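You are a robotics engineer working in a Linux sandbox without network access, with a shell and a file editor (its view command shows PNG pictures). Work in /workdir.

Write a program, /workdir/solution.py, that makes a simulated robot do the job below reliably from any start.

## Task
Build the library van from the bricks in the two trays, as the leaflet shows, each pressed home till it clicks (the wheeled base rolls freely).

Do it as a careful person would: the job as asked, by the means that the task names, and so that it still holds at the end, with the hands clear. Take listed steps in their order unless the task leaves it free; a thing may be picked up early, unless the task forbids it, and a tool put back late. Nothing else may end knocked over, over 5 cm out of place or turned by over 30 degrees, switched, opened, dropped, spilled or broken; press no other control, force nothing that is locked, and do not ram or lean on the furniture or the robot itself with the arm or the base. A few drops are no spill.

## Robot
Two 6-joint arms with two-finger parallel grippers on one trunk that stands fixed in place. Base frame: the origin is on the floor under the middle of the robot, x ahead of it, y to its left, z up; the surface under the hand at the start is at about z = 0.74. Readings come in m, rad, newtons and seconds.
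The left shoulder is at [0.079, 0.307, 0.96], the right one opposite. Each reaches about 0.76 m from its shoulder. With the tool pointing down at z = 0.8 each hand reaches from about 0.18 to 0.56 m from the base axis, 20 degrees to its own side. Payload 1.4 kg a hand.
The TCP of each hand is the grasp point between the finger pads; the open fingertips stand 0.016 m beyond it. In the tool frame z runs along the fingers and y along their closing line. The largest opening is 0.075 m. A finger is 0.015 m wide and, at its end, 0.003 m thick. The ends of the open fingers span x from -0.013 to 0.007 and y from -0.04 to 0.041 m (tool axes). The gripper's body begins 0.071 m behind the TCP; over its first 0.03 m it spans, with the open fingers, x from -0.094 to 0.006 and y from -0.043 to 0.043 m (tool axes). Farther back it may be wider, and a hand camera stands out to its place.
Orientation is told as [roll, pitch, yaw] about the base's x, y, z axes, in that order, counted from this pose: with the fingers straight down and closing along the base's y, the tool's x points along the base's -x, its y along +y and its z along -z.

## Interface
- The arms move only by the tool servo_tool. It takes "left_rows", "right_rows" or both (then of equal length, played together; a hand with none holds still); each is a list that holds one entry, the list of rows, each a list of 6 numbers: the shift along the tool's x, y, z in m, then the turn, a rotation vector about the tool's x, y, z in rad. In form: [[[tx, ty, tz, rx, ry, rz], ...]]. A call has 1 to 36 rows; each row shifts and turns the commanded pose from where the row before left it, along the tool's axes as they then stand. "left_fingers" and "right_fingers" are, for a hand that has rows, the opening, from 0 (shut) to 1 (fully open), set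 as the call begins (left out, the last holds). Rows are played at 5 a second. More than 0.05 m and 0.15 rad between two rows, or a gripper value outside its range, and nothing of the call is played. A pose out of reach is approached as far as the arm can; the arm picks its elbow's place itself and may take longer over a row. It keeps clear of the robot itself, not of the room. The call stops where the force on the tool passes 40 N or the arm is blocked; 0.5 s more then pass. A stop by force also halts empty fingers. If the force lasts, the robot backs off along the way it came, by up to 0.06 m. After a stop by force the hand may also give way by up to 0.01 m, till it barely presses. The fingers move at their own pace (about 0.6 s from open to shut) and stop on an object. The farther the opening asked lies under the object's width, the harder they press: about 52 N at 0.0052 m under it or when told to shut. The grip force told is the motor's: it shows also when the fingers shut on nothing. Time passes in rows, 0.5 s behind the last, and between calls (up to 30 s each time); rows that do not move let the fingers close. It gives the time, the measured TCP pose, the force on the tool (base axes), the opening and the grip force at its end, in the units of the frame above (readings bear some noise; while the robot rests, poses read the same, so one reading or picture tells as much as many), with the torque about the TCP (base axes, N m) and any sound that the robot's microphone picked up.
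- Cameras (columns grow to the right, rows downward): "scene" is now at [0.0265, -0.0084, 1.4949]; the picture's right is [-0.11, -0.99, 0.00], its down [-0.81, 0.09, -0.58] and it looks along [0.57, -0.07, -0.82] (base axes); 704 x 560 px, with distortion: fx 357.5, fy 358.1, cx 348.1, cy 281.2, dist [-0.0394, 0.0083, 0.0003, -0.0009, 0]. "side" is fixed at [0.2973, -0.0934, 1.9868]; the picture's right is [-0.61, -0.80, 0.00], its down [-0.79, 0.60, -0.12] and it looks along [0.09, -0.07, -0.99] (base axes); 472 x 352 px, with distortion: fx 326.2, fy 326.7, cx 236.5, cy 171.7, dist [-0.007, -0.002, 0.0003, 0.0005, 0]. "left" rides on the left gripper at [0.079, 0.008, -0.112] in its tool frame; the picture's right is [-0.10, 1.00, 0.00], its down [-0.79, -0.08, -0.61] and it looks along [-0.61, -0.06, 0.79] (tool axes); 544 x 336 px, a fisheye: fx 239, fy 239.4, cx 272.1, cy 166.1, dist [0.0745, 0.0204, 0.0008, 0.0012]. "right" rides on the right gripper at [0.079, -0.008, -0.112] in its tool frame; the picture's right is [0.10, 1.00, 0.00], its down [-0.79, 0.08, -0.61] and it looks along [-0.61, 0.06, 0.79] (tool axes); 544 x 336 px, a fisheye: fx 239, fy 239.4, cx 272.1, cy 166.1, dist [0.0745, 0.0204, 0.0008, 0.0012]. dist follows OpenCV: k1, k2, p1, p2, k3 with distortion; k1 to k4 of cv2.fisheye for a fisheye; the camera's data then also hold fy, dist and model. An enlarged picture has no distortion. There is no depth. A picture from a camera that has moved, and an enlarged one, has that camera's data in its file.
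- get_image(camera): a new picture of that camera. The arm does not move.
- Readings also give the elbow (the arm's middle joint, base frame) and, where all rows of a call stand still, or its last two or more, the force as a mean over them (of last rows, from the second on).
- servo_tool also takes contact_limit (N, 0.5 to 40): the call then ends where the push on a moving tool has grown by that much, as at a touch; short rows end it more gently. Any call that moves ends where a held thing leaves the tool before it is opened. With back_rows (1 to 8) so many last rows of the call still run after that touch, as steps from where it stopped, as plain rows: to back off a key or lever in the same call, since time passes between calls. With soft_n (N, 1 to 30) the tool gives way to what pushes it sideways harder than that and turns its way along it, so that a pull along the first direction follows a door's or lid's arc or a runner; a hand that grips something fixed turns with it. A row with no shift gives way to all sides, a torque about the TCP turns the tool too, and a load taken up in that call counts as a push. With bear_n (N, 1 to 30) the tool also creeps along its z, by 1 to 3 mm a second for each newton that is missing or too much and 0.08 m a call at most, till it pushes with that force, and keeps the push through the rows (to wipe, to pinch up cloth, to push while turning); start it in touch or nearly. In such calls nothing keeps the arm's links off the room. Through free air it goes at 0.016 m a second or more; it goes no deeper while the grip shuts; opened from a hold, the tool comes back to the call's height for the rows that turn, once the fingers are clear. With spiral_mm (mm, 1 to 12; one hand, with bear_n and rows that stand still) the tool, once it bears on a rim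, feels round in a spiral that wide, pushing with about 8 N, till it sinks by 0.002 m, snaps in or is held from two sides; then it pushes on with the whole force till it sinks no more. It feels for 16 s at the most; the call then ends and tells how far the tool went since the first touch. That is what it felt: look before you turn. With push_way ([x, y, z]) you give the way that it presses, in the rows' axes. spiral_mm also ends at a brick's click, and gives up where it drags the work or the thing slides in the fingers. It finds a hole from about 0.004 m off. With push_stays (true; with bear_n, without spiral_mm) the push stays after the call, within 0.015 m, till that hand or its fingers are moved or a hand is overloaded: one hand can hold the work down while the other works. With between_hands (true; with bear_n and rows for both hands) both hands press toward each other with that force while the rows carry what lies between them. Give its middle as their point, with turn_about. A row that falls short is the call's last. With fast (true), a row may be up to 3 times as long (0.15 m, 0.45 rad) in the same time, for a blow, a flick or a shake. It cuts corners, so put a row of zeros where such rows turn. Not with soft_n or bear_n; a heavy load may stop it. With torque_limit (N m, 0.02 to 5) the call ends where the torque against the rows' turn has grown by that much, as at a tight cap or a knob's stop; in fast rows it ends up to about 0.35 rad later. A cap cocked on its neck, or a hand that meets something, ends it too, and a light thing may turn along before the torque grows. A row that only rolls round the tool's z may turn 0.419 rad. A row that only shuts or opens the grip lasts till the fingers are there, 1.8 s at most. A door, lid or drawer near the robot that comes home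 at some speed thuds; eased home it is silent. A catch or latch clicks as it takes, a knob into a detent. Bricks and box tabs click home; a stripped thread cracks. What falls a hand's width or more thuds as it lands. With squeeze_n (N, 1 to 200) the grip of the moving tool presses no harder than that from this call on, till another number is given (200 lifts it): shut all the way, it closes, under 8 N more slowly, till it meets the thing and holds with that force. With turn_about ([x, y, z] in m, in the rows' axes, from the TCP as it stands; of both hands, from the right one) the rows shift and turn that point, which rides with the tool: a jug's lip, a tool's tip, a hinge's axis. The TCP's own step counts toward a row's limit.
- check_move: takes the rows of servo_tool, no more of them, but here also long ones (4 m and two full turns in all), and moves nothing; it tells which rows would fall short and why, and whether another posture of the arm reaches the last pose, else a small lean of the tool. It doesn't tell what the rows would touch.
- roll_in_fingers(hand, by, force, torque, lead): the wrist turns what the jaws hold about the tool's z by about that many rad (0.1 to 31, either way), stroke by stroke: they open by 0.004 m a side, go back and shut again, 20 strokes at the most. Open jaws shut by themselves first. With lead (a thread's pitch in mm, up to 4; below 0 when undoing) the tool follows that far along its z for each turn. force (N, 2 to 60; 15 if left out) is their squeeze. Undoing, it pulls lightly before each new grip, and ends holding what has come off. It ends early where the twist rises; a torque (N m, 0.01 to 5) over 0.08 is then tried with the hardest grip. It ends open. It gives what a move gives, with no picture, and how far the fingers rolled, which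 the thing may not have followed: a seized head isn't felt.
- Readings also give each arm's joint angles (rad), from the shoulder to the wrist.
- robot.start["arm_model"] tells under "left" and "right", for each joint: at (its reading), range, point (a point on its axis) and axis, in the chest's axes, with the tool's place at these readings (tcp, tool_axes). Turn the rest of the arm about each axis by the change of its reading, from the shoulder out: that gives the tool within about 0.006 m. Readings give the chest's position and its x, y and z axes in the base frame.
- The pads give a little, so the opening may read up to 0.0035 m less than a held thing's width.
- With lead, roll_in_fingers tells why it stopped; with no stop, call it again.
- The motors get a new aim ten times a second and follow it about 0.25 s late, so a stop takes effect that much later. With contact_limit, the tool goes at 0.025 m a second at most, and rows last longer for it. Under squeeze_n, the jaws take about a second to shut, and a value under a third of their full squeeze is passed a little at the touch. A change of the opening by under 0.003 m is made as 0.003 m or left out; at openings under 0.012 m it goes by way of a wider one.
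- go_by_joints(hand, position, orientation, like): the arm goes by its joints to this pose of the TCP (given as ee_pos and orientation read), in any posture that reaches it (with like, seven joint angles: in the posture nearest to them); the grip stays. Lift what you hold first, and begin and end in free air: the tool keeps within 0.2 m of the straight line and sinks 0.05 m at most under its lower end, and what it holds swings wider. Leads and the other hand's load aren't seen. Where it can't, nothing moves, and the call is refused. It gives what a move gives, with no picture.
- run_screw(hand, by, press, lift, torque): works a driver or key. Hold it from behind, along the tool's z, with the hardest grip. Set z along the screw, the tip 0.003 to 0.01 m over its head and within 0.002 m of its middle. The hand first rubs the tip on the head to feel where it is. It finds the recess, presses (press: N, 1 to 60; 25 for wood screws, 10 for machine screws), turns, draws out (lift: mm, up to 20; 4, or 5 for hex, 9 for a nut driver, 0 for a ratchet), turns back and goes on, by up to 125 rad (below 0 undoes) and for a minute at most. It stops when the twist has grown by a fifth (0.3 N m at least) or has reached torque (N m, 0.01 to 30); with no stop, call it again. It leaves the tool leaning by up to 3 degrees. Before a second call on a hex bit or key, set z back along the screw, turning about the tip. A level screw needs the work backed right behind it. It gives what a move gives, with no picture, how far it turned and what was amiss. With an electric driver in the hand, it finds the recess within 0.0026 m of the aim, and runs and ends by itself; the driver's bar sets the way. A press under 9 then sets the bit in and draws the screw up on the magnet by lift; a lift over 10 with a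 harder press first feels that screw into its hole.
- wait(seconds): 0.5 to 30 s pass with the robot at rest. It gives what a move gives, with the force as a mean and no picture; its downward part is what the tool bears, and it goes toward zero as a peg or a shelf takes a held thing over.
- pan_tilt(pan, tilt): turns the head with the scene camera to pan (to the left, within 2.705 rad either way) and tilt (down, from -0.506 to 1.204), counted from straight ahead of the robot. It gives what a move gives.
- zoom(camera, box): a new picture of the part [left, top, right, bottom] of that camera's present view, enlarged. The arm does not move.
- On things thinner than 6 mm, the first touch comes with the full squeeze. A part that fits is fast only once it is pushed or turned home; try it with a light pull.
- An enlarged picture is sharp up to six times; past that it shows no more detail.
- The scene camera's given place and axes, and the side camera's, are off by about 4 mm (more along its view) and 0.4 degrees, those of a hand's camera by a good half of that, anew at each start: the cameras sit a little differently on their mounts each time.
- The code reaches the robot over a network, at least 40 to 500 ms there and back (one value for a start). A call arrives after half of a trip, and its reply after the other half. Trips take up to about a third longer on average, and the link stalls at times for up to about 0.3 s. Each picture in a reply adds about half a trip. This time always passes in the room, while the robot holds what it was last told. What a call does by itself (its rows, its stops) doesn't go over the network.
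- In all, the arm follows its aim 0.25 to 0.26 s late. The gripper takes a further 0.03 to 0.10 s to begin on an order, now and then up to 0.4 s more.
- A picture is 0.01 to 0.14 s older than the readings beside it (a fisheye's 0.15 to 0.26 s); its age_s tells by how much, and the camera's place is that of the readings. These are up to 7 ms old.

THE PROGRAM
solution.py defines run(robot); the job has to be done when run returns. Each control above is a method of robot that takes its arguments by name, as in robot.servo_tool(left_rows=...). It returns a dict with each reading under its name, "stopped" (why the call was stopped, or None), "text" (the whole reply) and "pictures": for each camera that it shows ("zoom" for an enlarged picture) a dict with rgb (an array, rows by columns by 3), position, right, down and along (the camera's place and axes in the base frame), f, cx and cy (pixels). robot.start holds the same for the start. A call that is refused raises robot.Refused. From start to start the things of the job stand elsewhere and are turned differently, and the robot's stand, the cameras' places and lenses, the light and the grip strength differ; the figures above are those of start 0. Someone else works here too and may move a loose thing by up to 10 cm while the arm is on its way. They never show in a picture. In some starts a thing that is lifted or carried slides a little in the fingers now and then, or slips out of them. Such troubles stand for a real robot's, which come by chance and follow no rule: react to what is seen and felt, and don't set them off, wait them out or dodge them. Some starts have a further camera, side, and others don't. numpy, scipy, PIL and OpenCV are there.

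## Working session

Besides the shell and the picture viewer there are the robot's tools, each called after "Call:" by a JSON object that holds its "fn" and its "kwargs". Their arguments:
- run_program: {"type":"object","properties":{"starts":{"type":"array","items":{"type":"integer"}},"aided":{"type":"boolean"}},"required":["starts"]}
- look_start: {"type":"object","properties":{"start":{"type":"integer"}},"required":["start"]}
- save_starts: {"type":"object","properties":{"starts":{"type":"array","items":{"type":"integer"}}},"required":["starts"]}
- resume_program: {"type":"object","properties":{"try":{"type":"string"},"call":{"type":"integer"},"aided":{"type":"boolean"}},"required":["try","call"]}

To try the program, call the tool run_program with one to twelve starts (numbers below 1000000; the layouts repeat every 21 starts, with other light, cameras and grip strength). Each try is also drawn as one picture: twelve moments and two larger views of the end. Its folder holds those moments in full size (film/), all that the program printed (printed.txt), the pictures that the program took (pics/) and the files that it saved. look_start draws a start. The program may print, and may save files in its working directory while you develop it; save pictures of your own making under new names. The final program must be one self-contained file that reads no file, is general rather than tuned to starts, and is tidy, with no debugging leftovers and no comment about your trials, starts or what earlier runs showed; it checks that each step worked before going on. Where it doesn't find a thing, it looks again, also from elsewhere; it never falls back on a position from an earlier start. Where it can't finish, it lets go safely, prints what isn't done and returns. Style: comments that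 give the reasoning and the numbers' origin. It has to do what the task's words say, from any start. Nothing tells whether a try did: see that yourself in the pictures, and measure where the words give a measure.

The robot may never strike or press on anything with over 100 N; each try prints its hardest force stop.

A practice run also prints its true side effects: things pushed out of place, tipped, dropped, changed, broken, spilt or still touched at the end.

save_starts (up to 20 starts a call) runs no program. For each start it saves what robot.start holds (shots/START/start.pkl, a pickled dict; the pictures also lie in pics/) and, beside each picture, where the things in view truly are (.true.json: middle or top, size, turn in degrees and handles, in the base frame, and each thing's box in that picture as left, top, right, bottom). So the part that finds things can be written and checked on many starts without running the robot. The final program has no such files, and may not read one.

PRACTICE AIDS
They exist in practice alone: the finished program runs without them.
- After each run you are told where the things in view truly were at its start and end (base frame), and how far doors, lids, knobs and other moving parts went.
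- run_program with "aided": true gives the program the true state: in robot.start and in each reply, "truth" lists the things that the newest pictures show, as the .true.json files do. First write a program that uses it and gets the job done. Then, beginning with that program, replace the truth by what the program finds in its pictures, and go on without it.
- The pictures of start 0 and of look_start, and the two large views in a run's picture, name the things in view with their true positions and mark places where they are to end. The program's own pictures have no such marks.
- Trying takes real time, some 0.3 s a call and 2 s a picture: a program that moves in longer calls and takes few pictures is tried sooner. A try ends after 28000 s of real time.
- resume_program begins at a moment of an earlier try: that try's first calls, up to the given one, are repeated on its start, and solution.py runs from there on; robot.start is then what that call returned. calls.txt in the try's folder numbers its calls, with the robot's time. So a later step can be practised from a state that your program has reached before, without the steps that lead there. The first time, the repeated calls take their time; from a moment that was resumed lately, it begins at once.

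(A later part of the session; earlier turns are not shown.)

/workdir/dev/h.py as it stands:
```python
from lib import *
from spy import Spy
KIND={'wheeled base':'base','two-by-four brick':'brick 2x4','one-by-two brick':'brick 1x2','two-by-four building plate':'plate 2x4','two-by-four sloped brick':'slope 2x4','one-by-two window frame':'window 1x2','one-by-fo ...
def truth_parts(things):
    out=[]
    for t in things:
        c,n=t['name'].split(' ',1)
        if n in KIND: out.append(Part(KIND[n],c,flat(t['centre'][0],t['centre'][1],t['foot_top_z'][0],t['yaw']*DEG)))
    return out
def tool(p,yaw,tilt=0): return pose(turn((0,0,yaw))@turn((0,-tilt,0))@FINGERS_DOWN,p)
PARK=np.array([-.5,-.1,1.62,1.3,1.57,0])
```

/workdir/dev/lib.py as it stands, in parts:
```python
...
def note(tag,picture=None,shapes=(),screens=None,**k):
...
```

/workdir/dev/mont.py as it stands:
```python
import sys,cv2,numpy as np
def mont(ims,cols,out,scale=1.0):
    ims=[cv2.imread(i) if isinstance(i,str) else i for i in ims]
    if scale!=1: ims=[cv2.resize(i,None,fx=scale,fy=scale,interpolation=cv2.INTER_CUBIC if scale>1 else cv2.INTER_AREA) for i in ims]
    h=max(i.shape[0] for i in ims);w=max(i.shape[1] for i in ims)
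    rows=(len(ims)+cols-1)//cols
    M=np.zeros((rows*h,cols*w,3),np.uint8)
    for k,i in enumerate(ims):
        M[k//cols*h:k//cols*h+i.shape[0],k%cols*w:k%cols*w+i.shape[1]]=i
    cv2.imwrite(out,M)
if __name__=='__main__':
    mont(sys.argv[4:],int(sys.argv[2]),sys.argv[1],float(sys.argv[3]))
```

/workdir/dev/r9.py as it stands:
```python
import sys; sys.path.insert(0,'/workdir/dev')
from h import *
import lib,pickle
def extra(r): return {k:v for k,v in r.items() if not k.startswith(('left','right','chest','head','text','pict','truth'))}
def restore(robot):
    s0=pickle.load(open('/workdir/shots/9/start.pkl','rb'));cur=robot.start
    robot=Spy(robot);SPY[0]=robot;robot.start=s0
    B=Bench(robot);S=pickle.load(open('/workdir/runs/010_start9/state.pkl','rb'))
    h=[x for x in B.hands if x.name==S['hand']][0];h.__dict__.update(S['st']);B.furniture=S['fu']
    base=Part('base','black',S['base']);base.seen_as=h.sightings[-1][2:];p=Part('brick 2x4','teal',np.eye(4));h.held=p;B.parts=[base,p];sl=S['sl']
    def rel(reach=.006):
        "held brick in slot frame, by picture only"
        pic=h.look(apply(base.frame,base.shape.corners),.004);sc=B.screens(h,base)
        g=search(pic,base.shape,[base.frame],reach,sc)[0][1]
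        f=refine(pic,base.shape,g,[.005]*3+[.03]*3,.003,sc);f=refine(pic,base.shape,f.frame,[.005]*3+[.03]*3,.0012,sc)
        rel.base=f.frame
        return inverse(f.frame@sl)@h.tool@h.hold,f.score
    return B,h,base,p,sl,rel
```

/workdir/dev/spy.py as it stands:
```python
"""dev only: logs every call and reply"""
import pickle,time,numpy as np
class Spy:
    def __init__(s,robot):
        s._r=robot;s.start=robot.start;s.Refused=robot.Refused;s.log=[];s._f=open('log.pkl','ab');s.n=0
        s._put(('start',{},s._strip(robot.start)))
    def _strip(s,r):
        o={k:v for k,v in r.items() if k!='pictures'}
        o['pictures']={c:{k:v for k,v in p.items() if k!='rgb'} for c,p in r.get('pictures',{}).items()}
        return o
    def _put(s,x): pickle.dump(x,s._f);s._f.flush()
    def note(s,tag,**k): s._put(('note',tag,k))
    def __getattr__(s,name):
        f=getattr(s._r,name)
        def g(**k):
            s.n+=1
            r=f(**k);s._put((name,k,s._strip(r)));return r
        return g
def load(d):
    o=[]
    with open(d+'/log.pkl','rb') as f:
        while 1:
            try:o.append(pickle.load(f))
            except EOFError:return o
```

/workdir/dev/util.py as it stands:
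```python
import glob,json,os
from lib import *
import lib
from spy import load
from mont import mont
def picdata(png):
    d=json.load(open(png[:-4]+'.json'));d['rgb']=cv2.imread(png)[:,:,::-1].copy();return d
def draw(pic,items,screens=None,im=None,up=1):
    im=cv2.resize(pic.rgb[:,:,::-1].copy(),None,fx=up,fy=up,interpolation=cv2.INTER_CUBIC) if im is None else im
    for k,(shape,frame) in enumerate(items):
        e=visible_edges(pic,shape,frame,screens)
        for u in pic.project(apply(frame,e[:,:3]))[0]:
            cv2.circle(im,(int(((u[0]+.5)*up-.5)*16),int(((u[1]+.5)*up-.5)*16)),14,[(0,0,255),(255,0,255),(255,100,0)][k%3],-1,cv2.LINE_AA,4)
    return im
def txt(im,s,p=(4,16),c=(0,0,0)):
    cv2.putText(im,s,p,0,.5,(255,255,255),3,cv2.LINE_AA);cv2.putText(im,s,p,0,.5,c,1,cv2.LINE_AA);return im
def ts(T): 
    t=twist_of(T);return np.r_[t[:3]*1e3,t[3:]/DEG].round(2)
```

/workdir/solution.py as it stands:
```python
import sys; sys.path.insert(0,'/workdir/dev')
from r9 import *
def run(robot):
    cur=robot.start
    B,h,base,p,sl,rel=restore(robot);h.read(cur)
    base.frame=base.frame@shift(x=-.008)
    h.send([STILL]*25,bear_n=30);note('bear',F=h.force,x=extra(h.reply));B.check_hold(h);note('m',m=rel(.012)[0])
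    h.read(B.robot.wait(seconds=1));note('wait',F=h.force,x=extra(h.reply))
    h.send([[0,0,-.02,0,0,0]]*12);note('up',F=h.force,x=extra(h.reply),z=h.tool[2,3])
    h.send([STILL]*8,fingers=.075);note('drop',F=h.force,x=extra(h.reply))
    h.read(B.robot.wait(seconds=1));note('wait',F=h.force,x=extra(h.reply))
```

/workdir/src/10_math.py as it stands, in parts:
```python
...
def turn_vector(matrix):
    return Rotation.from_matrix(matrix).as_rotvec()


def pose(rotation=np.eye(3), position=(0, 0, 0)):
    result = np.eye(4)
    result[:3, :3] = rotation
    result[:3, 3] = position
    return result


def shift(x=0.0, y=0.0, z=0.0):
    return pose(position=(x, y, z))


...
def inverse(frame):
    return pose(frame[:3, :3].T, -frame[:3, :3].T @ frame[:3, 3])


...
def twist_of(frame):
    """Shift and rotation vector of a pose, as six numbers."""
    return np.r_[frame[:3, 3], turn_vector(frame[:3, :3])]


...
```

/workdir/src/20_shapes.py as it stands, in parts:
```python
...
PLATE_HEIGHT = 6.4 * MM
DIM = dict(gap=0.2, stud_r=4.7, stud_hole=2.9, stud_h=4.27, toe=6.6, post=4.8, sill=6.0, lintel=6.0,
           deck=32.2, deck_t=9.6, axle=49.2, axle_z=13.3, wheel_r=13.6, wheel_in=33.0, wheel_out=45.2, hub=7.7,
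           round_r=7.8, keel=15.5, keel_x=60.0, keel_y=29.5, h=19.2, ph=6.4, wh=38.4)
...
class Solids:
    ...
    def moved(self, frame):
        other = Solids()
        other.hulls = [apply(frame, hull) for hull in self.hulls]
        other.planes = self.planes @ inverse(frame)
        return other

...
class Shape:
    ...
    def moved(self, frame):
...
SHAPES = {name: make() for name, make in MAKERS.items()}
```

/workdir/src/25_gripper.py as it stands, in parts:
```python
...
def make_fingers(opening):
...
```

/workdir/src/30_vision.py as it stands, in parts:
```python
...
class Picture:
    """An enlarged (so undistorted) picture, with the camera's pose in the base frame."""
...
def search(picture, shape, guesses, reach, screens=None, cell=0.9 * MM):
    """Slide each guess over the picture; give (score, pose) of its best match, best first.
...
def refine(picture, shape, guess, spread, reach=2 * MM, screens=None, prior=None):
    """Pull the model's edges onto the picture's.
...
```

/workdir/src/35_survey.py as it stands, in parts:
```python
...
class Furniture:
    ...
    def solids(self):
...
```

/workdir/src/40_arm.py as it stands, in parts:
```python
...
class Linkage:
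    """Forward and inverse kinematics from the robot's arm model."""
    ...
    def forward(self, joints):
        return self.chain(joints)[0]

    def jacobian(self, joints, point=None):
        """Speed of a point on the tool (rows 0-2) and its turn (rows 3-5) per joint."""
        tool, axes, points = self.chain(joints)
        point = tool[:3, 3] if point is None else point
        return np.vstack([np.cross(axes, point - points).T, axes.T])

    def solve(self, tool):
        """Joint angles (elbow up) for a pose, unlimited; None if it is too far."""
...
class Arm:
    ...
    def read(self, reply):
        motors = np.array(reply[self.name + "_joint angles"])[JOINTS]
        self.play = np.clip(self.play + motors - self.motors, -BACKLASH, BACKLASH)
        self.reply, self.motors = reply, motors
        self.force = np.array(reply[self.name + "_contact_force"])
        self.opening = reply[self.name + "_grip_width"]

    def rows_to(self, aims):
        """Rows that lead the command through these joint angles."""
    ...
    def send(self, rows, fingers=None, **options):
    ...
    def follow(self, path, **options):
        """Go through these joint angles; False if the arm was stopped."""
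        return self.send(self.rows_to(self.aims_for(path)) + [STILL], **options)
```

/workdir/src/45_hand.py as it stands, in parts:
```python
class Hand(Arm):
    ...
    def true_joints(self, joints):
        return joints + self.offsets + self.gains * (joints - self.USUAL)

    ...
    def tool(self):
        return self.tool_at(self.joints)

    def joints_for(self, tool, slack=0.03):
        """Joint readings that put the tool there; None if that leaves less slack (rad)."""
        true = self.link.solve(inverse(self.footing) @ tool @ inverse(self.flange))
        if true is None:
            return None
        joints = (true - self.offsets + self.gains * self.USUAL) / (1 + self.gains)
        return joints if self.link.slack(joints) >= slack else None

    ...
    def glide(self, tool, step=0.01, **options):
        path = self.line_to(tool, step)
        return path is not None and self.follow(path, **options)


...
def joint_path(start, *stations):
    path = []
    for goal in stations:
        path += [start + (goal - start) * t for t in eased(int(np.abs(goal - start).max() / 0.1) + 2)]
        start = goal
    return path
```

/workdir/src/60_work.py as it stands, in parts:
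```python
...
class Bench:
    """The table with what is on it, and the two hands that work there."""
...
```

```bash
cd /workdir && python3 - <<'EOF'
import re
s=open('src/20_shapes.py').read()
s=s.replace('stud_r=4.7,','stud_r=4.65,').replace('stud_h=4.27','stud_h=4.35').replace('axle=49.2, axle_z=13.3, wheel_r=13.6, wheel_in=33.0, wheel_out=45.2','axle=48.8, axle_z=14.2, wheel_r=14.15, wheel_in=33.0, wheel_out=46.2')
open('src/20_shapes.py','w').write(s)
EOF
cat > dev/a8.py <<'EOF'
import sys; sys.path.insert(0,'/workdir/dev')
from util import *; import pickle
S=pickle.load(open('runs/010_start9/state.pkl','rb'));sl=S['sl'];hold=S['st']['hold'];mount=S['st']['mount']
br,ba=SHAPES['brick 2x4'],SHAPES['base']
fing=make_fingers(.0629).solids
def multi(pic,sh,G,sc,ys=(0,),zs=(0,)):
    fs=[]
    for y in ys:
      for z in zs:
        g=search(pic,sh,[G@shift(z=z)],y,sc)[0][1] if y else G@shift(z=z)
        f=refine(pic,sh,g,[.005]*3+[.05]*3,.002,sc);fs.append(refine(pic,sh,f.frame,[.005]*3+[.05]*3,.0008,sc))
    return max(fs,key=lambda f:f.score),fs
fs=sorted(glob.glob('runs/014_start9/pics/*_zoom.png'))[-53:]
H=hold
for f in fs:
    pic=Picture(picdata(f),mount.copy())
    if pic.f>800:
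        H=multi(pic,br,H,fing)[0].frame;print('   hold',ts(inverse(hold)@H));continue
    sc=fing+br.solids.moved(H)
    F,al=multi(pic,ba,H@shift(z=-.003)@inverse(sl),sc,(0,.008),(-.002,0,.002))
    H2=multi(pic,br,H,fing)[0].frame
    print(f[-12:-9],ts(inverse(F.frame@sl)@H),'%.2f'%F.score,'same pic',ts(inverse(F.frame@sl)@H2)[:4],sum(a.score>F.score-.01 for a in al))
EOF
python3 dev/a8.py
```

```text
060 [1.01 1.61 4.31 0.42 0.19 0.03] 0.42 same pic [0.97 1.58 4.22 0.07] 6
063 [-0.13  0.37  4.39  0.62  0.12  0.22] 0.43 same pic [-0.18  0.32  4.31  0.24] 6
   hold [-0.01 -0.06 -0.1  -0.08  0.05 -0.03]
066 [-0.16  0.32  4.31  0.52  0.17  0.2 ] 0.43 same pic [-0.2   0.33  4.32  0.22] 6
   hold [-0.01 -0.06 -0.1  -0.08  0.06 -0.03]
070 [-0.19  0.28  4.19  0.34  0.2   0.22] 0.43 same pic [-0.21  0.29  4.2   0.05] 6
   hold [-0.01 -0.06 -0.09 -0.1   0.05 -0.03]
073 [-0.2   0.32  3.82 -1.05  0.35  0.38] 0.43 same pic [-0.26  0.31  3.84 -1.36] 6
   hold [-0.01 -0.06 -0.08 -0.1   0.06 -0.02]
077 [-0.22  0.32  3.83 -1.05  0.32  0.38] 0.43 same pic [-0.25  0.29  3.82 -1.41] 6
081 [-0.09  4.66  4.24  0.66  0.15  0.27] 0.42 same pic [-0.13  4.62  4.28  0.19] 2
083 [2.75 5.64 4.4  1.24 0.01 0.2 ] 0.42 same pic [2.7  5.62 4.45 0.72] 2
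086 [-1.69  0.41  4.18  0.53  0.1   0.06] 0.43 same pic [-1.75  0.36  4.25 -0.02] 6
088 [ 1.72 -0.12  4.16  0.92  0.16  0.  ] 0.43 same pic [ 1.65 -0.22  4.25  0.26] 6
091 [-1.49 -1.16  3.92  0.31  0.11  0.2 ] 0.42 same pic [-1.55 -1.25  4.01 -0.36] 6
093 [ 5.03 -0.41  4.47  1.26 -0.38  0.24] 0.43 same pic [ 4.89 -0.44  4.61  0.66] 3
096 [-2.26 -0.85  3.9   0.31  0.1  -0.07] 0.43 same pic [-2.29 -0.9   4.05 -0.36] 4
098 [ 3.05 -1.4   4.1   1.15  0.21  0.21] 0.44 same pic [ 3.01 -1.49  4.24  0.42] 3
101 [-1.76 -1.96  3.84  0.75  0.11 -0.07] 0.42 same pic [-1.8  -2.06  3.99  0.04] 2
103 [-0.88 -1.04  3.83  0.52  0.11 -0.07] 0.43 same pic [-0.95 -1.15  4.01 -0.18] 6
106 [-1.81 -2.17  3.73  0.21  0.2   0.06] 0.42 same pic [-1.8  -2.25  3.92 -0.48] 2
108 [ 3.77 -1.55  4.17  1.03 -0.02  0.1 ] 0.42 same pic [ 3.69 -1.6   4.4   0.39] 3
111 [-0.9  -1.56  3.71  0.44  0.22  0.12] 0.43 same pic [-0.94 -1.66  3.91 -0.25] 6
113 [-0.89 -1.72  3.75  0.36  0.25  0.04] 0.42 same pic [-0.91 -1.8   3.95 -0.33] 4
115 [-0.74 -0.91  3.78  0.34  0.24  0.11] 0.43 same pic [-0.74 -0.98  4.01 -0.39] 6
118 [-0.19  1.11  3.98  0.48  0.23  0.01] 0.43 same pic [-0.2   1.03  4.2  -0.18] 6
120 [1.25 1.17 3.97 0.45 0.18 0.1 ] 0.41 same pic [ 1.22  1.09  4.19 -0.25] 6
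122 [-0.68 -3.34  3.74  0.5   0.29  0.17] 0.42 same pic [-0.69 -3.41  3.96 -0.15] 3
125 [ 2.85 -1.57  4.08  0.99  0.21  0.07] 0.43 same pic [ 2.79 -1.65  4.29  0.28] 3
127 [ 2.47 -0.4   4.23  1.31 -0.    0.32] 0.43 same pic [ 2.43 -0.49  4.46  0.59] 4
129 [-2.66 -2.22  3.71  0.34  0.21 -0.03] 0.43 same pic [-2.64 -2.29  3.96 -0.36] 3
132 [-2.02 -2.27  3.73  0.35  0.2  -0.09] 0.43 same pic [-2.03 -2.36  3.94 -0.34] 3
134 [-0.87 -1.84  3.84  0.1   0.11  0.26] 0.42 same pic [-0.88 -1.94  4.05 -0.57] 3
136 [ 1.06 -0.13  3.97  0.62  0.22  0.08] 0.43 same pic [ 1.06 -0.2   4.21 -0.09] 6
139 [2.74 0.79 4.17 1.02 0.04 0.46] 0.44 same pic [2.77 0.72 4.43 0.32] 4
141 [ 2.83  1.09  4.2   1.03 -0.01  0.25] 0.42 same pic [2.83 1.   4.41 0.34] 4
143 [-2.46 -0.34  3.78  0.52  0.19  0.07] 0.42 same pic [-2.44 -0.41  4.06 -0.21] 4
146 [ 1.62 -0.9   4.09  1.04  0.06  0.44] 0.43 same pic [ 1.63 -0.98  4.38  0.29] 6
148 [-2.3  -2.59  3.75  0.27  0.12  0.  ] 0.42 same pic [-2.26 -2.67  4.01 -0.42] 3
150 [-0.93 -1.56  3.73  0.49  0.15  0.26] 0.43 same pic [-0.93 -1.65  3.98 -0.19] 6
153 [ 1.79 -1.65  3.99  0.82  0.13  0.11] 0.42 same pic [ 1.79 -1.72  4.24  0.13] 4
155 [-0.06 -0.43  3.35  0.33  0.05  0.08] 0.44 same pic [-0.08 -0.52  3.63 -0.39] 6
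   hold [ 0.02 -0.14  0.18 -0.53 -0.08 -0.03]
158 [-0.01 -0.56  3.13 -0.13 -0.11  0.01] 0.43 same pic [-0.06 -0.57  3.13 -0.41] 6
   hold [-0.02 -0.18  0.06 -0.53 -0.06 -0.04]
161 [-0.06 -0.6   2.7  -0.27 -0.19 -0.01] 0.43 same pic [-0.04 -0.57  2.78 -0.54] 6
   hold [-0.02 -0.18  0.06 -0.53 -0.07 -0.04]
165 [-0.06 -0.61  2.49 -0.3  -0.2  -0.03] 0.43 same pic [-0.06 -0.58  2.6  -0.57] 6
   hold [-0.01 -0.22  0.06 -0.64 -0.07 -0.05]
168 [-0.05 -0.65 -0.08 -0.53 -0.24 -0.05] 0.42 same pic [-0.04 -0.63  0.06 -0.84] 6
```

```bash
cd /workdir && cat > dev/e15.py <<'EOF'
import sys; sys.path.insert(0,'/workdir/dev')
from r9 import *
def run(robot):
    B,h,base,p,sl,rel=restore(robot)
    D=DEAD_BAND;rng=np.random.default_rng(1)
    F=base.frame;tgt=lambda z,x=0,y=0: F@sl@shift(x,y,z)@inverse(h.hold)
    h.glide(tgt(.02,0,.006));h.glide(tgt(.009,0,.006))
    c=h.motors-SAG
    h.send(h.rows_to([c,c]))
    def predict(m):
        "landing miss after lowering by j1, and rates per joint"
        q=h.joints;T=h.tool@h.hold;J=h.link.jacobian(h.true_joints(q),(h.link.forward(h.true_joints(q))@h.hold)[:3,3]);R=T[:3,:3].T
        J=np.vstack([R@J[:3],R@J[3:]]);t=twist_of(m)
        J2=J-np.outer(J[:,1],J[2]/J[2,1]);return t-J[:,1]*(t[2]-.0042)/J[2,1],J2
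    W=[3,4,5];end=c+D*.7
    for cyc in range(14):
        want=np.array([0,.006,0])+np.r_[rng.uniform(-1,1,2)*MM,0]
        m,_=rel(.01);L,J=predict(m);note('hover',m=m,pred=(L[[0,1,5]]-want)*1e3)
        for i in range(3):
            d=np.linalg.solve(J[np.ix_([0,1,5],W)],want-L[[0,1,5]])
            if i==0: end[W]=h.motors[W]-SAG[W]+D[W]*.7+d if cyc==0 else end[W]+d*0
            else: end[W]+=d
            e=c.copy();e[W]=end[W];b=e.copy();b[W]-=2*D[W]+.02;c[W]=e[W]-.7*D[W]
            h.send(h.rows_to([b,b,e,e,e,e,c]))
            m,_=rel(.01);L,J=predict(m);note('  adj',d=d*1e3*(i>0),pred=(L[[0,1,5]]-want)*1e3,z=m[2,3]*1e3,lead=(end-h.motors)[W]*1e3,q=h.motors[:3]*1e3%100)
        dn=c.copy();dn[1]=h.motors[1]+(m[2,3]-.0042)/.45+D[1]+.010
        h.send(h.rows_to(list(np.linspace(c,dn,7)[1:])+[dn]))
        m,_=rel(.01);note('  LAND',err=(twist_of(m)-L)*1e3,F=h.force,q=h.motors*1e3%100)
        up=c.copy();up[1]=h.motors[1]-D[1]-.012;c[1]=h.motors[1]-.012
        h.send(h.rows_to([up,up,up,c]))
EOF
cp dev/e15.py solution.py
```

```text
(no output)
```

Call:
{"fn": "resume_program", "kwargs": {"try": "010_start9", "call": 45}}

```text
start 9: the program ran to its end; ended at 276 s after 143 calls; force stops 0; side effects: van is still touched; picture: runs/017_start9/film.png
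truly, at the start (base frame, m): black wheeled base middle [0.498, 0.054, 0.758], turned -87.0 degrees; teal two-by-four brick middle [0.521, -0.1, 0.752], turned 19.0 degrees; teal two-by-four brick middle [0.588, -0.358, 0.758], turned -21.0 degrees; teal two-by-four brick middle [0.461, 0.329, 0.758], turned -158.0 degrees; teal two-by-four sloped brick middle [0.276, -0.195, 0.752], turned -47.0 degrees; red one-by-two brick middle [0.352, 0.422, 0.758], turned -174.0 degrees; yellow one-by-two brick middle [0.543, 0.182, 0.752], turned 86.0 degrees; blue one-by-two brick middle [0.518, 0.549, 0.752], turned -90.0 degrees; green one-by-two brick middle [0.609, -0.26, 0.758], turned -57.0 degrees; purple one-by-two brick middle [0.567, -0.245, 0.758], turned -118.0 degrees; orange one-by-two brick middle [0.474, 0.399, 0.758], turned -37.0 degrees; white one-by-two window frame middle [0.306, -0.098, 0.761], turned 108.0 degrees; white one-by-two window frame middle [0.339, 0.053, 0.761], turned 164.0 degrees; white one-by-four window frame middle [0.335, -0.046, 0.761], turned -174.0 degrees; white one-by-four window frame middle [0.39, 0.116, 0.761], turned -67.0 degrees; teal two-by-four building plate middle [0.566, 0.373, 0.751], turned -99.0 degrees
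truly, at the end (base frame, m): black wheeled base middle [0.418, 0.027, 0.758], turned 0.0 degrees; teal two-by-four brick middle [0.521, -0.1, 0.752], turned 19.0 degrees; teal two-by-four brick middle [0.588, -0.358, 0.758], turned -21.0 degrees; teal two-by-four brick middle [0.427, 0.028, 0.788], turned 90.0 degrees; teal two-by-four sloped brick middle [0.276, -0.195, 0.752], turned -47.0 degrees; red one-by-two brick middle [0.352, 0.422, 0.758], turned -174.0 degrees; yellow one-by-two brick middle [0.543, 0.182, 0.752], turned 86.0 degrees; blue one-by-two brick middle [0.518, 0.549, 0.752], turned -90.0 degrees; green one-by-two brick middle [0.609, -0.26, 0.758], turned -57.0 degrees; purple one-by-two brick middle [0.567, -0.245, 0.758], turned -118.0 degrees; orange one-by-two brick middle [0.474, 0.399, 0.758], turned -37.0 degrees; white one-by-two window frame middle [0.306, -0.098, 0.761], turned 108.0 degrees; white one-by-two window frame middle [0.335, 0.053, 0.761], turned 165.0 degrees; white one-by-four window frame middle [0.335, -0.046, 0.761], turned -174.0 degrees; white one-by-four window frame middle [0.39, 0.116, 0.761], turned -67.0 degrees; teal two-by-four building plate middle [0.566, 0.373, 0.751], turned -99.0 degrees
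```

```bash
cd /workdir && cat runs/017_start9/notes.txt | cut -d' ' -f2-
```

```text
hover m=[3.1 3.9 4.4 0.2 -0.2 0.3] pred=[3.1 -2.9 5.93]
  adj d=[0 -0 -0] pred=[0.0202 -3.28 0.432] z=4.37 lead=[11.7 1.62 8.25] q=[72 41 5]
  adj d=[9.62 -9.79 -0.833] pred=[0.918 -1.67 0.917] z=4.61 lead=[10.3 2.83 10.4] q=[72 38 10]
  adj d=[2.94 -9.3 -1.24] pred=[-0.505 0.2 -1.24] z=4.98 lead=[15.2 1.53 9.18] q=[72 38 12]
  LAND err=[-0.227 -1.94 0.278 25.8 7.01 -1.53] F=[1.4 -1.9 5.1] q=[72 38 13 71 45 83]
hover m=[-1.4 5.7 8.3 1.2 1.5 -0.1] pred=[0.338 0.128 -1.27]
  adj d=[-0 -0 0] pred=[-1.18 -0.867 0.455] z=8.01 lead=[11.2 10.5 7.18] q=[72 33 8]
  adj d=[5.04 2.8 -0.617] pred=[0.868 4.01 3] z=9.13 lead=[6.25 13.3 5.56] q=[74 33 8]
  adj d=[-14.1 7.27 -2.15] pred=[-1.33 -3.13 -3.71] z=7.64 lead=[13.1 15.6 8.41] q=[72 33 8]
  LAND err=[-0.383 -0.000164 0.419 -3.1 -15.1 4.22] F=[-3.5 1.2 2.4] q=[72 40 10 67 41 81]
hover m=[-2.1 5.6 5.2 1.3 1.7 -0.2] pred=[-1.51 0.0782 -3.55]
  adj d=[0 0 0] pred=[-1.77 -1.86 -1.93] z=4.64 lead=[15.1 15.6 8.41] q=[72 38 12]
  adj d=[9.47 3.1 1.58] pred=[-0.653 -0.786 -0.872] z=5 lead=[22.6 11.7 7.99] q=[72 36 12]
  adj d=[3.8 0.879 0.75] pred=[0.289 -0.71 0.18] z=4.82 lead=[21.4 12.6 8.74] q=[72 36 13]
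  LAND err=[0.188 0.395 0.0807 0.947 -5.98 1.42] F=[-6.4 4 2.4] q=[72 41 8 81 48 83]
hover m=[-0.0 6.8 7.8 1.4 1.2 -0.0] pred=[0.187 2.11 -0.586]
  adj d=[-0 0 0] pred=[-0.527 -1.36 -0.293] z=7.06 lead=[22.4 10.6 6.74] q=[72 33 12]
  adj d=[5.2 -1.51 0.0664] pred=[0.779 3.43 -2.39] z=7.08 lead=[15.6 13.1 10.8] q=[71 33 13]
  adj d=[-11.6 6.91 2.99] pred=[0.544 -0.00312 2.71] z=6.4 lead=[15 8.98 6.8] q=[72 33 15]
  LAND err=[-0.0948 -0.132 0.418 -0.802 0.866 0.117] F=[-3.4 2.4 2.9] q=[72 38 15 71 57 86]
hover m=[0.8 3.4 7.7 2.5 1.3 0.1] pred=[1.56 -0.527 2.22]
  adj d=[-0 -0 -0] pred=[0.397 -0.815 3.34] z=7.8 lead=[25 6.98 6.8] q=[72 26 20]
  adj d=[1.24 -4.85 -3.5] pred=[0.0518 -1.19 2.71] z=7.47 lead=[19.2 9.12 5.3] q=[72 27 17]
  adj d=[3.15 -4.25 -2.91] pred=[0.405 2.14 -2.86] z=8.36 lead=[17.3 10.9 7.39] q=[72 29 15]
  LAND err=[-0.23 -0.155 0.703 -0.983 0.707 -0.149] F=[-4.2 2.5 3.1] q=[72 38 15 74 46 81]
hover m=[0.4 5.6 4.4 3.2 1.6 -0.3] pred=[-0.0138 -0.374 -4.89]
  adj d=[0 -0 0] pred=[0.162 2.68 -5.95] z=5.25 lead=[10.3 13.9 10.4] q=[72 38 13]
  adj d=[-7.77 8.21 6.47] pred=[0.26 0.93 3.62] z=4.8 lead=[12.6 13.1 6.86] q=[72 34 19]
  adj d=[-3.67 0.852 -3.47] pred=[0.14 -1.32 -1.68] z=3.93 lead=[10.9 12.9 8.39] q=[72 34 19]
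  LAND err=[0.118 1.81 0.496 -22.1 -6.51 0.854] F=[0.3 0.7 2.8] q=[72 36 19 67 53 83]
hover m=[1.1 5.4 4.0 2.6 1.1 0.1] pred=[1.43 -1.27 0.892]
  adj d=[0 -0 -0] pred=[1.91 0.695 -1.35] z=4.73 lead=[19.9 10.9 8.39] q=[72 27 33]
  adj d=[-5.98 -6.51 1.36] pred=[1.17 0.832 0.135] z=4.81 lead=[11.9 9.43 7.75] q=[72 29 29]
  adj d=[-4.96 -2.96 -0.0546] pred=[0.602 -0.84 -0.743] z=4.24 lead=[6.97 10.5 9.7] q=[72 29 27]
  LAND err=[-0.0261 1.65 0.653 -23.5 -5.9 -0.739] F=[-8.7 4.9 2.7] q=[72 38 15 71 48 83]
hover m=[0.2 7.4 4.9 1.4 1.2 -0.1] pred=[0.754 1.68 -1.51]
  adj d=[-0 0 0] pred=[0.418 1.88 1.48] z=4.91 lead=[1.97 10.5 6.7] q=[71 34 19]
  adj d=[-6.61 3.3 -1.16] pred=[-0.0084 -0.123 -0.789] z=4.03 lead=[-1.64 13.8 8.53] q=[72 33 20]
  adj d=[0.461 -0.172 0.768] pred=[0.221 1.84 -0.959] z=4.78 lead=[4.82 9.59 9.3] q=[72 33 20]
  LAND err=[-0.173 -0.229 0.571 -1.68 0.67 0.211] F=[-4.6 3.4 3.5] q=[72 34 20 60 52 83]
hover m=[-2.0 5.1 4.8 0.3 1.6 -0.1] pred=[-1.13 -0.533 -1.27]
  adj d=[0 0 0] pred=[-1.33 -0.228 -2.27] z=4.93 lead=[14.8 9.59 9.3] q=[72 31 20]
  adj d=[3.72 5.88 2.3] pred=[-0.657 -0.815 3.39] z=4.74 lead=[16.5 10.5 6.6] q=[72 31 20]
  adj d=[3.47 -0.0142 -3.5] pred=[0.616 1.34 -3.72] z=5.14 lead=[12 12.5 10.1] q=[72 33 19]
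  LAND err=[-0.138 -0.173 0.54 -0.873 0.51 -0.126] F=[-6.1 3.9 3] q=[72 34 19 58 53 81]
hover m=[-1.1 5.6 8.6 0.3 1.5 -0.2] pred=[0.57 1.57 -3.7]
  adj d=[-0 0 0] pred=[0.573 1.38 -1.04] z=8.54 lead=[13 10.5 8.1] q=[72 24 22]
  adj d=[-5.22 1.6 1.24] pred=[-0.355 -0.228 1.92] z=9.01 lead=[9.79 12.1 6.35] q=[72 26 15]
  adj d=[1.24 0.603 -1.94] pred=[-1.34 -3.8 2.43] z=8.49 lead=[22 10.7 4.41] q=[72 22 20]
  LAND err=[-0.0856 1.82 0.394 -24.8 -6.9 -1.61] F=[-2.1 0.7 1.5] q=[72 34 17 48 57 86]
hover m=[-2.6 2.7 7.1 -0.3 1.7 0.0] pred=[-2.35 -1.88 0.785]
  adj d=[0 0 -0] pred=[-3.38 -5.52 1.26] z=6.18 lead=[27 10.7 5.41] q=[72 27 20]
  adj d=[23.4 -0.803 -1.94] pred=[1.31 2.7 -0.588] z=7.71 lead=[18.4 7.86 5.46] q=[72 29 17]
  adj d=[-10.7 1.96 0.919] pred=[-0.185 1.65 -3.56] z=7.56 lead=[13.6 13.8 8.38] q=[72 29 15]
  LAND err=[-0.0784 -0.0812 0.389 1.08 -1.24 0.373] F=[-7.5 4 2.7] q=[72 41 8 71 55 81]
hover m=[0.2 7.1 4.6 1.0 1.0 -0.2] pred=[0.348 0.303 -3.38]
  adj d=[-0 -0 0] pred=[0.966 -0.117 -2.24] z=4.5 lead=[13.6 9.82 6.38] q=[72 38 12]
  adj d=[-1.47 -4.37 2.17] pred=[-0.0349 0.311 0.278] z=4.65 lead=[10.2 11.4 6.55] q=[72 38 12]
  adj d=[-0.876 1.02 -0.228] pred=[0.301 0.048 2.23] z=4.57 lead=[11.3 10.5 5.33] q=[71 36 13]
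  LAND err=[-0.119 -0.229 0.303 -0.547 0.938 -0.138] F=[-4 2 2.9] q=[72 40 12 67 57 86]
hover m=[-0.8 5.3 7.8 0.4 1.3 0.1] pred=[-0.884 0.0375 2.13]
  adj d=[0 0 -0] pred=[-2.36 -1.51 1.29] z=7.52 lead=[18.3 10.5 5.33] q=[72 31 12]
  adj d=[9.36 6.21 -1.39] pred=[-0.906 -0.429 -0.242] z=7.68 lead=[20.7 12.7 4.93] q=[72 31 12]
  adj d=[3.22 2.96 0.233] pred=[0.484 -0.182 0.918] z=7.69 lead=[21.9 10.6 4.17] q=[72 29 13]
  LAND err=[-0.0296 0.00499 0.0436 1.17 -0.246 -0.094] F=[-0.6 0.6 2.1] q=[72 38 15 67 64 86]
hover m=[0.9 5.5 6.5 0.5 0.8 0.0] pred=[1.37 0.703 0.852]
  adj d=[-0 -0 -0] pred=[1.39 -1.58 -2.11] z=6 lead=[23.9 10.6 5.17] q=[72 31 15]
  adj d=[1.94 -10.6 1.81] pred=[-0.241 1.69 -0.215] z=6.74 lead=[23.8 12 6.97] q=[72 31 15]
  adj d=[-4.48 6.09 0.503] pred=[1.23 1.41 0.949] z=6.63 lead=[15.3 11.1 6.48] q=[72 33 13]
  LAND err=[-0.0336 0.0191 0.158 0.514 -0.336 -0.0133] F=[-0.3 0.6 2.6] q=[72 38 13 69 60 85]
```

```bash
cd /workdir && cat > dev/e16.py <<'EOF'
import sys; sys.path.insert(0,'/workdir/dev')
from h import *
import pickle
def run(robot):
    robot=Spy(robot);SPY[0]=robot
    B=Bench(robot);H=B.hands;D=DEAD_BAND;rng=np.random.default_rng(1);out=[]
    def both(A):
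        R=[h.rows_to(a) for h,a in zip(H,A)];n=max(map(len,R));R=[r+[STILL]*(n-len(r)) for r in R]
        r=robot.servo_tool(left_rows=[R[0]],right_rows=[R[1]])
        for h in H: h.read(r)
    for r in(.30,.40):
        Q=[h.joints_for(tool((.06+r*np.cos(.3),sg*(.3-r*np.sin(.3)),.84),-sg*.3)) for h,sg in zip(H,(1,-1))]
        for h,q in zip(H,Q): h.follow(joint_path(h.joints,q))
        for k in range(3):
          for s in(1,-1):
            for i in range(6):
                A=[];aa=[]
                for q in Q:
                    a=q+rng.uniform(-4e-3,4e-3,6);S=s*np.array([1,1,-1,-1,1,1]);e=a+S*D*.7;b=a-S*(D+.02);aa.append(e)
                    A.append([b,b,b,e,e,e] if k==0 else [b,b,b]+list(np.linspace(b,e,4)[1:])+[e,e] if k==1 else [b,b,b]+list(np.linspace(b,e,9)[1:])+[e,e])
                both(A)
                for h,e in zip(H,aa):
                    o=h.reply;ee=h.link.solve(pose(Rotation.from_euler('xyz',o[h.name+'_orientation']).as_matrix()@FINGERS_DOWN,o[h.name+'_ee_pos']))
                    out.append((h.name,r,k,s,e-h.motors,e-ee))
    for key in sorted({o[:4] for o in out}):
        v=np.array([o[4] for o in out if o[:4]==key])*1e3
        note(str(key),mean=v.mean(0).round(1),sd=v.std(0).round(1))
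EOF
cp dev/e16.py solution.py
```

```text
(no output)
```

Call:
{"fn": "run_program", "kwargs": {"starts": [0]}}

```text
start 0: the program ran to its end; ended at 206 s after 76 calls; force stops 0; side effects: none; picture: runs/018_start0/film.png
truly, at the start (base frame, m): black wheeled base middle [0.611, -0.098, 0.758], turned 94.0 degrees; teal two-by-four brick middle [0.582, -0.46, 0.758], turned 59.0 degrees; teal two-by-four brick middle [0.58, -0.373, 0.758], turned -9.0 degrees; teal two-by-four brick middle [0.625, 0.245, 0.758], turned -83.0 degrees; teal two-by-four sloped brick middle [0.401, -0.141, 0.752], turned 25.0 degrees; red one-by-two brick middle [0.523, 0.302, 0.758], turned -158.0 degrees; yellow one-by-two brick middle [0.516, 0.121, 0.758], turned 61.0 degrees; blue one-by-two brick middle [0.63, 0.037, 0.752], turned -172.0 degrees; green one-by-two brick middle [0.489, -0.436, 0.758], turned 102.0 degrees; purple one-by-two brick middle [0.352, -0.217, 0.752], turned -141.0 degrees; orange one-by-two brick middle [0.387, 0.195, 0.758], turned -40.0 degrees; white one-by-two window frame middle [0.425, 0.003, 0.761], turned 48.0 degrees; white one-by-two window frame middle [0.364, -0.58, 0.761], turned 34.0 degrees; white one-by-four window frame middle [0.526, -0.212, 0.761], turned 90.0 degrees; white one-by-four window frame middle [0.33, -0.471, 0.761], turned -45.0 degrees; teal two-by-four building plate middle [0.393, 0.423, 0.745], turned 144.0 degrees
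truly, at the end (base frame, m): black wheeled base middle [0.611, -0.098, 0.758], turned 94.0 degrees; teal two-by-four brick middle [0.582, -0.46, 0.758], turned 59.0 degrees; teal two-by-four brick middle [0.58, -0.373, 0.758], turned -9.0 degrees; teal two-by-four brick middle [0.625, 0.245, 0.758], turned -83.0 degrees; teal two-by-four sloped brick middle [0.401, -0.141, 0.752], turned 25.0 degrees; red one-by-two brick middle [0.523, 0.302, 0.758], turned -158.0 degrees; yellow one-by-two brick middle [0.516, 0.121, 0.758], turned 61.0 degrees; blue one-by-two brick middle [0.63, 0.037, 0.752], turned -172.0 degrees; green one-by-two brick middle [0.489, -0.436, 0.758], turned 102.0 degrees; purple one-by-two brick middle [0.352, -0.217, 0.752], turned -141.0 degrees; orange one-by-two brick middle [0.387, 0.195, 0.758], turned -40.0 degrees; white one-by-two window frame middle [0.425, 0.003, 0.761], turned 48.0 degrees; white one-by-two window frame middle [0.364, -0.58, 0.761], turned 34.0 degrees; white one-by-four window frame middle [0.526, -0.212, 0.761], turned 90.0 degrees; white one-by-four window frame middle [0.33, -0.471, 0.761], turned -45.0 degrees; teal two-by-four building plate middle [0.393, 0.423, 0.745], turned 144.0 degrees
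```

```bash
cd /workdir && cat runs/018_start0/notes.txt | cut -d' ' -f2-
```

```text
('left', 0.3, 0, -1) mean=[-11.1 -22.7 8.4 8.5 -7.5 -14.8] sd=[1 2.9 3.8 2.2 1.3 1.5]
('left', 0.3, 0, 1) mean=[3.3 15.7 -22.2 -10.5 16.9 5.5] sd=[1.5 1.3 1.8 1.2 1.8 1.9]
('left', 0.3, 1, -1) mean=[-10 -22 8.1 10 -5.2 -13.7] sd=[1.3 2.6 2.9 2 1.7 3.3]
('left', 0.3, 1, 1) mean=[3.4 16.7 -21.1 -12.7 15.2 7.4] sd=[1.4 1.2 2.1 2.4 1.5 3.4]
('left', 0.3, 2, -1) mean=[-8 -21.9 4.4 11.3 -6.3 -10] sd=[1.5 2 2.3 2.5 2.4 1.7]
('left', 0.3, 2, 1) mean=[6.3 16.1 -21.5 -11.7 18.2 7.2] sd=[1 1 1 1.5 1 1.3]
('left', 0.4, 0, -1) mean=[-5.3 -25.7 -3.7 18.1 -6.4 -9.9] sd=[1.2 3.6 4.9 3.3 2.2 1.9]
('left', 0.4, 0, 1) mean=[2.1 22.3 -28.8 -6.7 16.3 8.9] sd=[1.9 2.2 2.9 1.8 1.7 1.7]
('left', 0.4, 1, -1) mean=[-7.3 -27.7 1.3 15.4 -5.8 -11.3] sd=[2.1 2.8 4.6 3.3 1.7 2.5]
('left', 0.4, 1, 1) mean=[3.8 19.4 -25.8 -7.4 16.7 9.6] sd=[1.8 4.1 5.8 3.1 2.5 2]
('left', 0.4, 2, -1) mean=[-8.8 -28.5 3.9 11.6 -5.3 -9.2] sd=[0.8 1.8 1.6 2.2 1.7 2.4]
('left', 0.4, 2, 1) mean=[4.8 19.4 -25.1 -8.4 18.6 8.8] sd=[1.3 1.3 1.8 1.4 2 2.2]
('right', 0.3, 0, -1) mean=[-7.5 -22.1 5.2 11.9 -8.8 -14.9] sd=[1.3 2.7 2.7 1.9 2 2.3]
('right', 0.3, 0, 1) mean=[8.4 10.6 -23.1 -11.1 14.9 10.4] sd=[1.9 1.7 1.5 1.9 2 2.2]
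('right', 0.3, 1, -1) mean=[-7 -20.2 2.5 12 -9.4 -11] sd=[1.8 1 1.5 1.3 2.1 3.3]
('right', 0.3, 1, 1) mean=[6.6 12 -22.9 -9.6 13.4 9.2] sd=[1.8 2 1.4 1.5 1.9 1.9]
('right', 0.3, 2, -1) mean=[-5.2 -22.6 3.3 9.3 -7.9 -8] sd=[1 1.4 1 1.4 1.8 2.6]
('right', 0.3, 2, 1) mean=[9.3 14.6 -24.6 -10.2 13.5 12.8] sd=[2.2 0.9 2.2 1 1.8 3.2]
('right', 0.4, 0, -1) mean=[-6.4 -26.5 -0.5 11.7 -8.6 -8.9] sd=[1.1 2.4 4.3 3.6 1 0.9]
('right', 0.4, 0, 1) mean=[6.7 22.4 -32.3 -7.4 14.9 14.8] sd=[0.8 1.2 3.7 5.1 1.9 1.3]
('right', 0.4, 1, -1) mean=[-5.3 -25.2 -5.8 17.5 -6 -10.4] sd=[0.6 2.7 2.8 2.7 1.7 2.2]
('right', 0.4, 1, 1) mean=[6.9 23.4 -37.3 -3.2 15.1 15.3] sd=[0.5 2.2 4 3.4 1.1 1.9]
('right', 0.4, 2, -1) mean=[-9.6 -23.1 -5.8 14.4 -10.2 -8.1] sd=[1 3.3 4.4 4.1 1.8 2.1]
('right', 0.4, 2, 1) mean=[7.6 20.1 -31 -7.3 14.9 12.5] sd=[1.5 1.5 3.3 3.2 1.4 2]
```

```bash
cd /workdir && cat > dev/a9.py <<'EOF'
import sys; sys.path.insert(0,'/workdir/dev')
from util import *
for d in('018_start0','010_start13'):
  L=load('runs/'+d);st=L[0][2]
  for h in('left','right'):
    link=Linkage(st,h);R=[]
    for l in L:
        if l[0] in('servo_tool','start'):
            o=l[2];q=np.array(o[h+'_joint angles'])[JOINTS];T=pose(Rotation.from_euler('xyz',o[h+'_orientation']).as_matrix()@FINGERS_DOWN,o[h+'_ee_pos'])
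            F=link.forward(q);R.append(np.r_[q,(T[:3,3]-F[:3,3])*1e3,turn_vector(T[:3,:3]@F[:3,:3].T)*1e3])
    R=np.array(R);print(d,h,abs(link.upper),abs(link.fore),link.straight,'start',R[0,6:].round(1))
    for g in([R[3:38],R[40:]] if d[:3]=='018' else np.array_split(R,4)): print('   ',g.mean(0).round(2),g[:,6:].std(0).round(1))
print(st['arm_model']['left'])
EOF
python3 dev/a9.py
```

```text
018_start0 left 0.2639850177521247 0.2521878065477824 0.24024282547057152 start [ 0.3  0.   0.4 -0.3 -2.3  0.1]
    [ 0.3   0.41  1.92  0.82  1.57  0.    0.09 -0.17 -0.02 -0.   -0.18 -0.01] [0.3 0.3 0.2 0.7 1.2 1.1]
    [ 0.3   0.76  1.35  1.04  1.57  0.    0.05 -0.12  0.09 -0.13 -0.28 -0.44] [0.2 0.3 0.3 0.4 1.  1. ]
018_start0 right 0.2639599590512908 0.2522231353383547 0.24022024616421378 start [-0.1 -0.3 -0.3 -0.2 -0.5 -2.1]
    [ 0.3   0.41  1.93  0.82  1.57 -0.   -0.02  0.04 -0.04  0.09  0.02  0.08] [0.2 0.3 0.2 0.5 0.8 1. ]
    [ 0.3   0.76  1.35  1.04  1.57 -0.   -0.04 -0.04 -0.06 -0.1   0.2  -0.31] [0.3 0.3 0.2 0.5 1.2 1.1]
010_start13 left 0.26399613243840364 0.25217284508201154 0.2401486433635165 start [ 0.1  0.1  0.1 -0.1 -1.4  1.1]
    [-0.5  -0.08  1.64  1.3   1.56 -0.06  0.08  0.01  0.14  0.36 -0.19 -0.77] [0.1 0.1 0.1 0.3 0.7 0.9]
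    [-0.51 -0.11  1.62  1.3   1.56  0.   -0.   -0.02  0.21  0.27  0.52  0.25] [0.1 0.  0.  0.2 0.3 1. ]
    [-0.51 -0.11  1.62  1.3   1.56  0.    0.04 -0.03  0.21  0.2   0.65  1.11] [0. 0. 0. 0. 0. 0.]
    [-0.51 -0.11  1.62  1.3   1.56  0.    0.06 -0.03  0.21  0.2   0.65  1.11] [0. 0. 0. 0. 0. 0.]
010_start13 right 0.26404302648264866 0.25227337917193154 0.24002897824375724 start [ 0.1 -0.1  0.1 -0.  -0.9 -0.1]
    [ 0.41  0.61  1.22  1.28  1.58 -0.82  0.08 -0.05  0.11 -0.05 -0.55  0.  ] [0.1 0.3 0.2 0.7 0.8 0.7]
    [ 0.7   0.95  1.12  1.09  1.59 -0.26 -0.05 -0.27 -0.24 -0.59  1.21 -0.28] [0.3 0.3 0.2 1.2 0.9 1.4]
    [-0.5   0.74  1.37  1.02  1.59  0.43 -0.01  0.19  0.01  0.48  0.31  0.37] [0.3 0.3 0.1 0.7 0.9 0.7]
    [ 0.72  0.99  1.02  1.16  1.57  0.72  0.06 -0.01 -0.04  0.41  0.78 -0.16] [0.3 0.3 0.4 0.7 1.6 1.2]
{'at': [-0.44366, 0.10996, 0.0, 1.76243, 1.28247, 1.58109, -0.43249], 'range': [[-2.58309, 3.01942], [-1.53589, 2.05949], [0.0, 0.0], [0.03491, 3.05433], [-1.53589, 1.53589], [0.03491, 3.10669], [-2.05949, 2.05949]], 'point': [[0.06, 0.3, -0.0409], [0.0781, 0.3086, 0.0], [0.0781, 0.3086, 0.0], [0.1043, 0.321, 0.2624], [0.3316, 0.4291, 0.2469], [0.3664, 0.4456, 0.1724], [0.3302, 0.4288, 0.1376]], 'axis': [[0.0, 0.0, -1.0], [-0.4292, 0.9032, 0.0], [0.0, 0.0, 0.0], [-0.4292, 0.9032, 0.0], [-0.4292, 0.9032, 0.0], [0.9031, 0.4292, -0.0134], [0.0165, -0.0035, 0.9999]], 'slides': [False, False, False, False, False, False, False], 'tcp': [0.284, 0.4287, 0.0074], 'tool_axes': [[-0.9998, -0.0111, 0.0164], [-0.011, 0.9999, 0.0037], [-0.0165, 0.0035, -0.9999]]}
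```

```bash
cd /workdir && cat > dev/e17.py <<'EOF'
import sys; sys.path.insert(0,'/workdir/dev')
from h import *
import pickle,time
def run(robot):
    robot=Spy(robot);SPY[0]=robot
    B=Bench(robot);H=B.hands;D=np.array([7,21,14,10.5,11.7,10.5])*1e-3;rng=np.random.default_rng(1);out=[]
    def both(A):
        R=[h.rows_to(a) for h,a in zip(H,A)];n=max(map(len,R));R=[r+[STILL]*(n-len(r)) for r in R]
        r=robot.servo_tool(left_rows=[R[0]],right_rows=[R[1]])
        for h in H: h.read(r)
    for h in H:
        T=h.link.forward(h.motors);t=time.time();m=h.motors
        r=robot.go_by_joints(hand=h.name,position=T[:3,3].tolist(),orientation=Rotation.from_matrix(T[:3,:3]@FINGERS_DOWN).as_euler('xyz').tolist(),like=list(h.reply[h.name+'_joint angles']))
        h.read(r);h.aim=m;note('sync',t=r['time'],real=time.time()-t,moved=(h.motors-m)*1e3,keys=[k for k in r if not k.startswith(('left','right'))])
    for r,az,z,tilt,yaw in((.25,0,.84,0,0),(.33,.7,.84,0,1.5),(.40,.3,.84,0,-1.5),(.46,-.3,.82,0,0),(.58,.3,.82,.7,0)):
        Q=[h.joints_for(tool((.06+r*np.cos(az),sg*(.3-r*np.sin(az)),z),-sg*az+yaw,tilt)) for h,sg in zip(H,(1,-1))]
        for h,q in zip(H,Q): h.follow(joint_path(h.joints,q+(0,-.25,0,0,0,0),q))
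        for i in range(8):
                s=(-1)**i;A=[];aa=[]
                for q in Q:
                    a=q+rng.uniform(-4e-3,4e-3,6);S=s*np.array([1,1,-1,-1,1,1]);e=a+S*D;b=a-S*(D+.025);aa.append(e)
                    A.append([b,b,b]+list(np.linspace(b,e,6)[1:])+[e])
                both(A)
                for h,e in zip(H,aa): out.append((h.name,r,(e-h.motors),S))
    for key in sorted({o[:2] for o in out}):
        v=np.array([o[2] for o in out if o[:2]==key])*1e3;S=np.array([o[3] for o in out if o[:2]==key]);c=v.mean(0);hb=(v*S).mean(0)
        note(str(key),centre=c.round(1),half=hb.round(1),sd=(v-c-hb*S).std(0).round(1))
EOF
cp dev/e17.py solution.py
```

```text
(no output)
```

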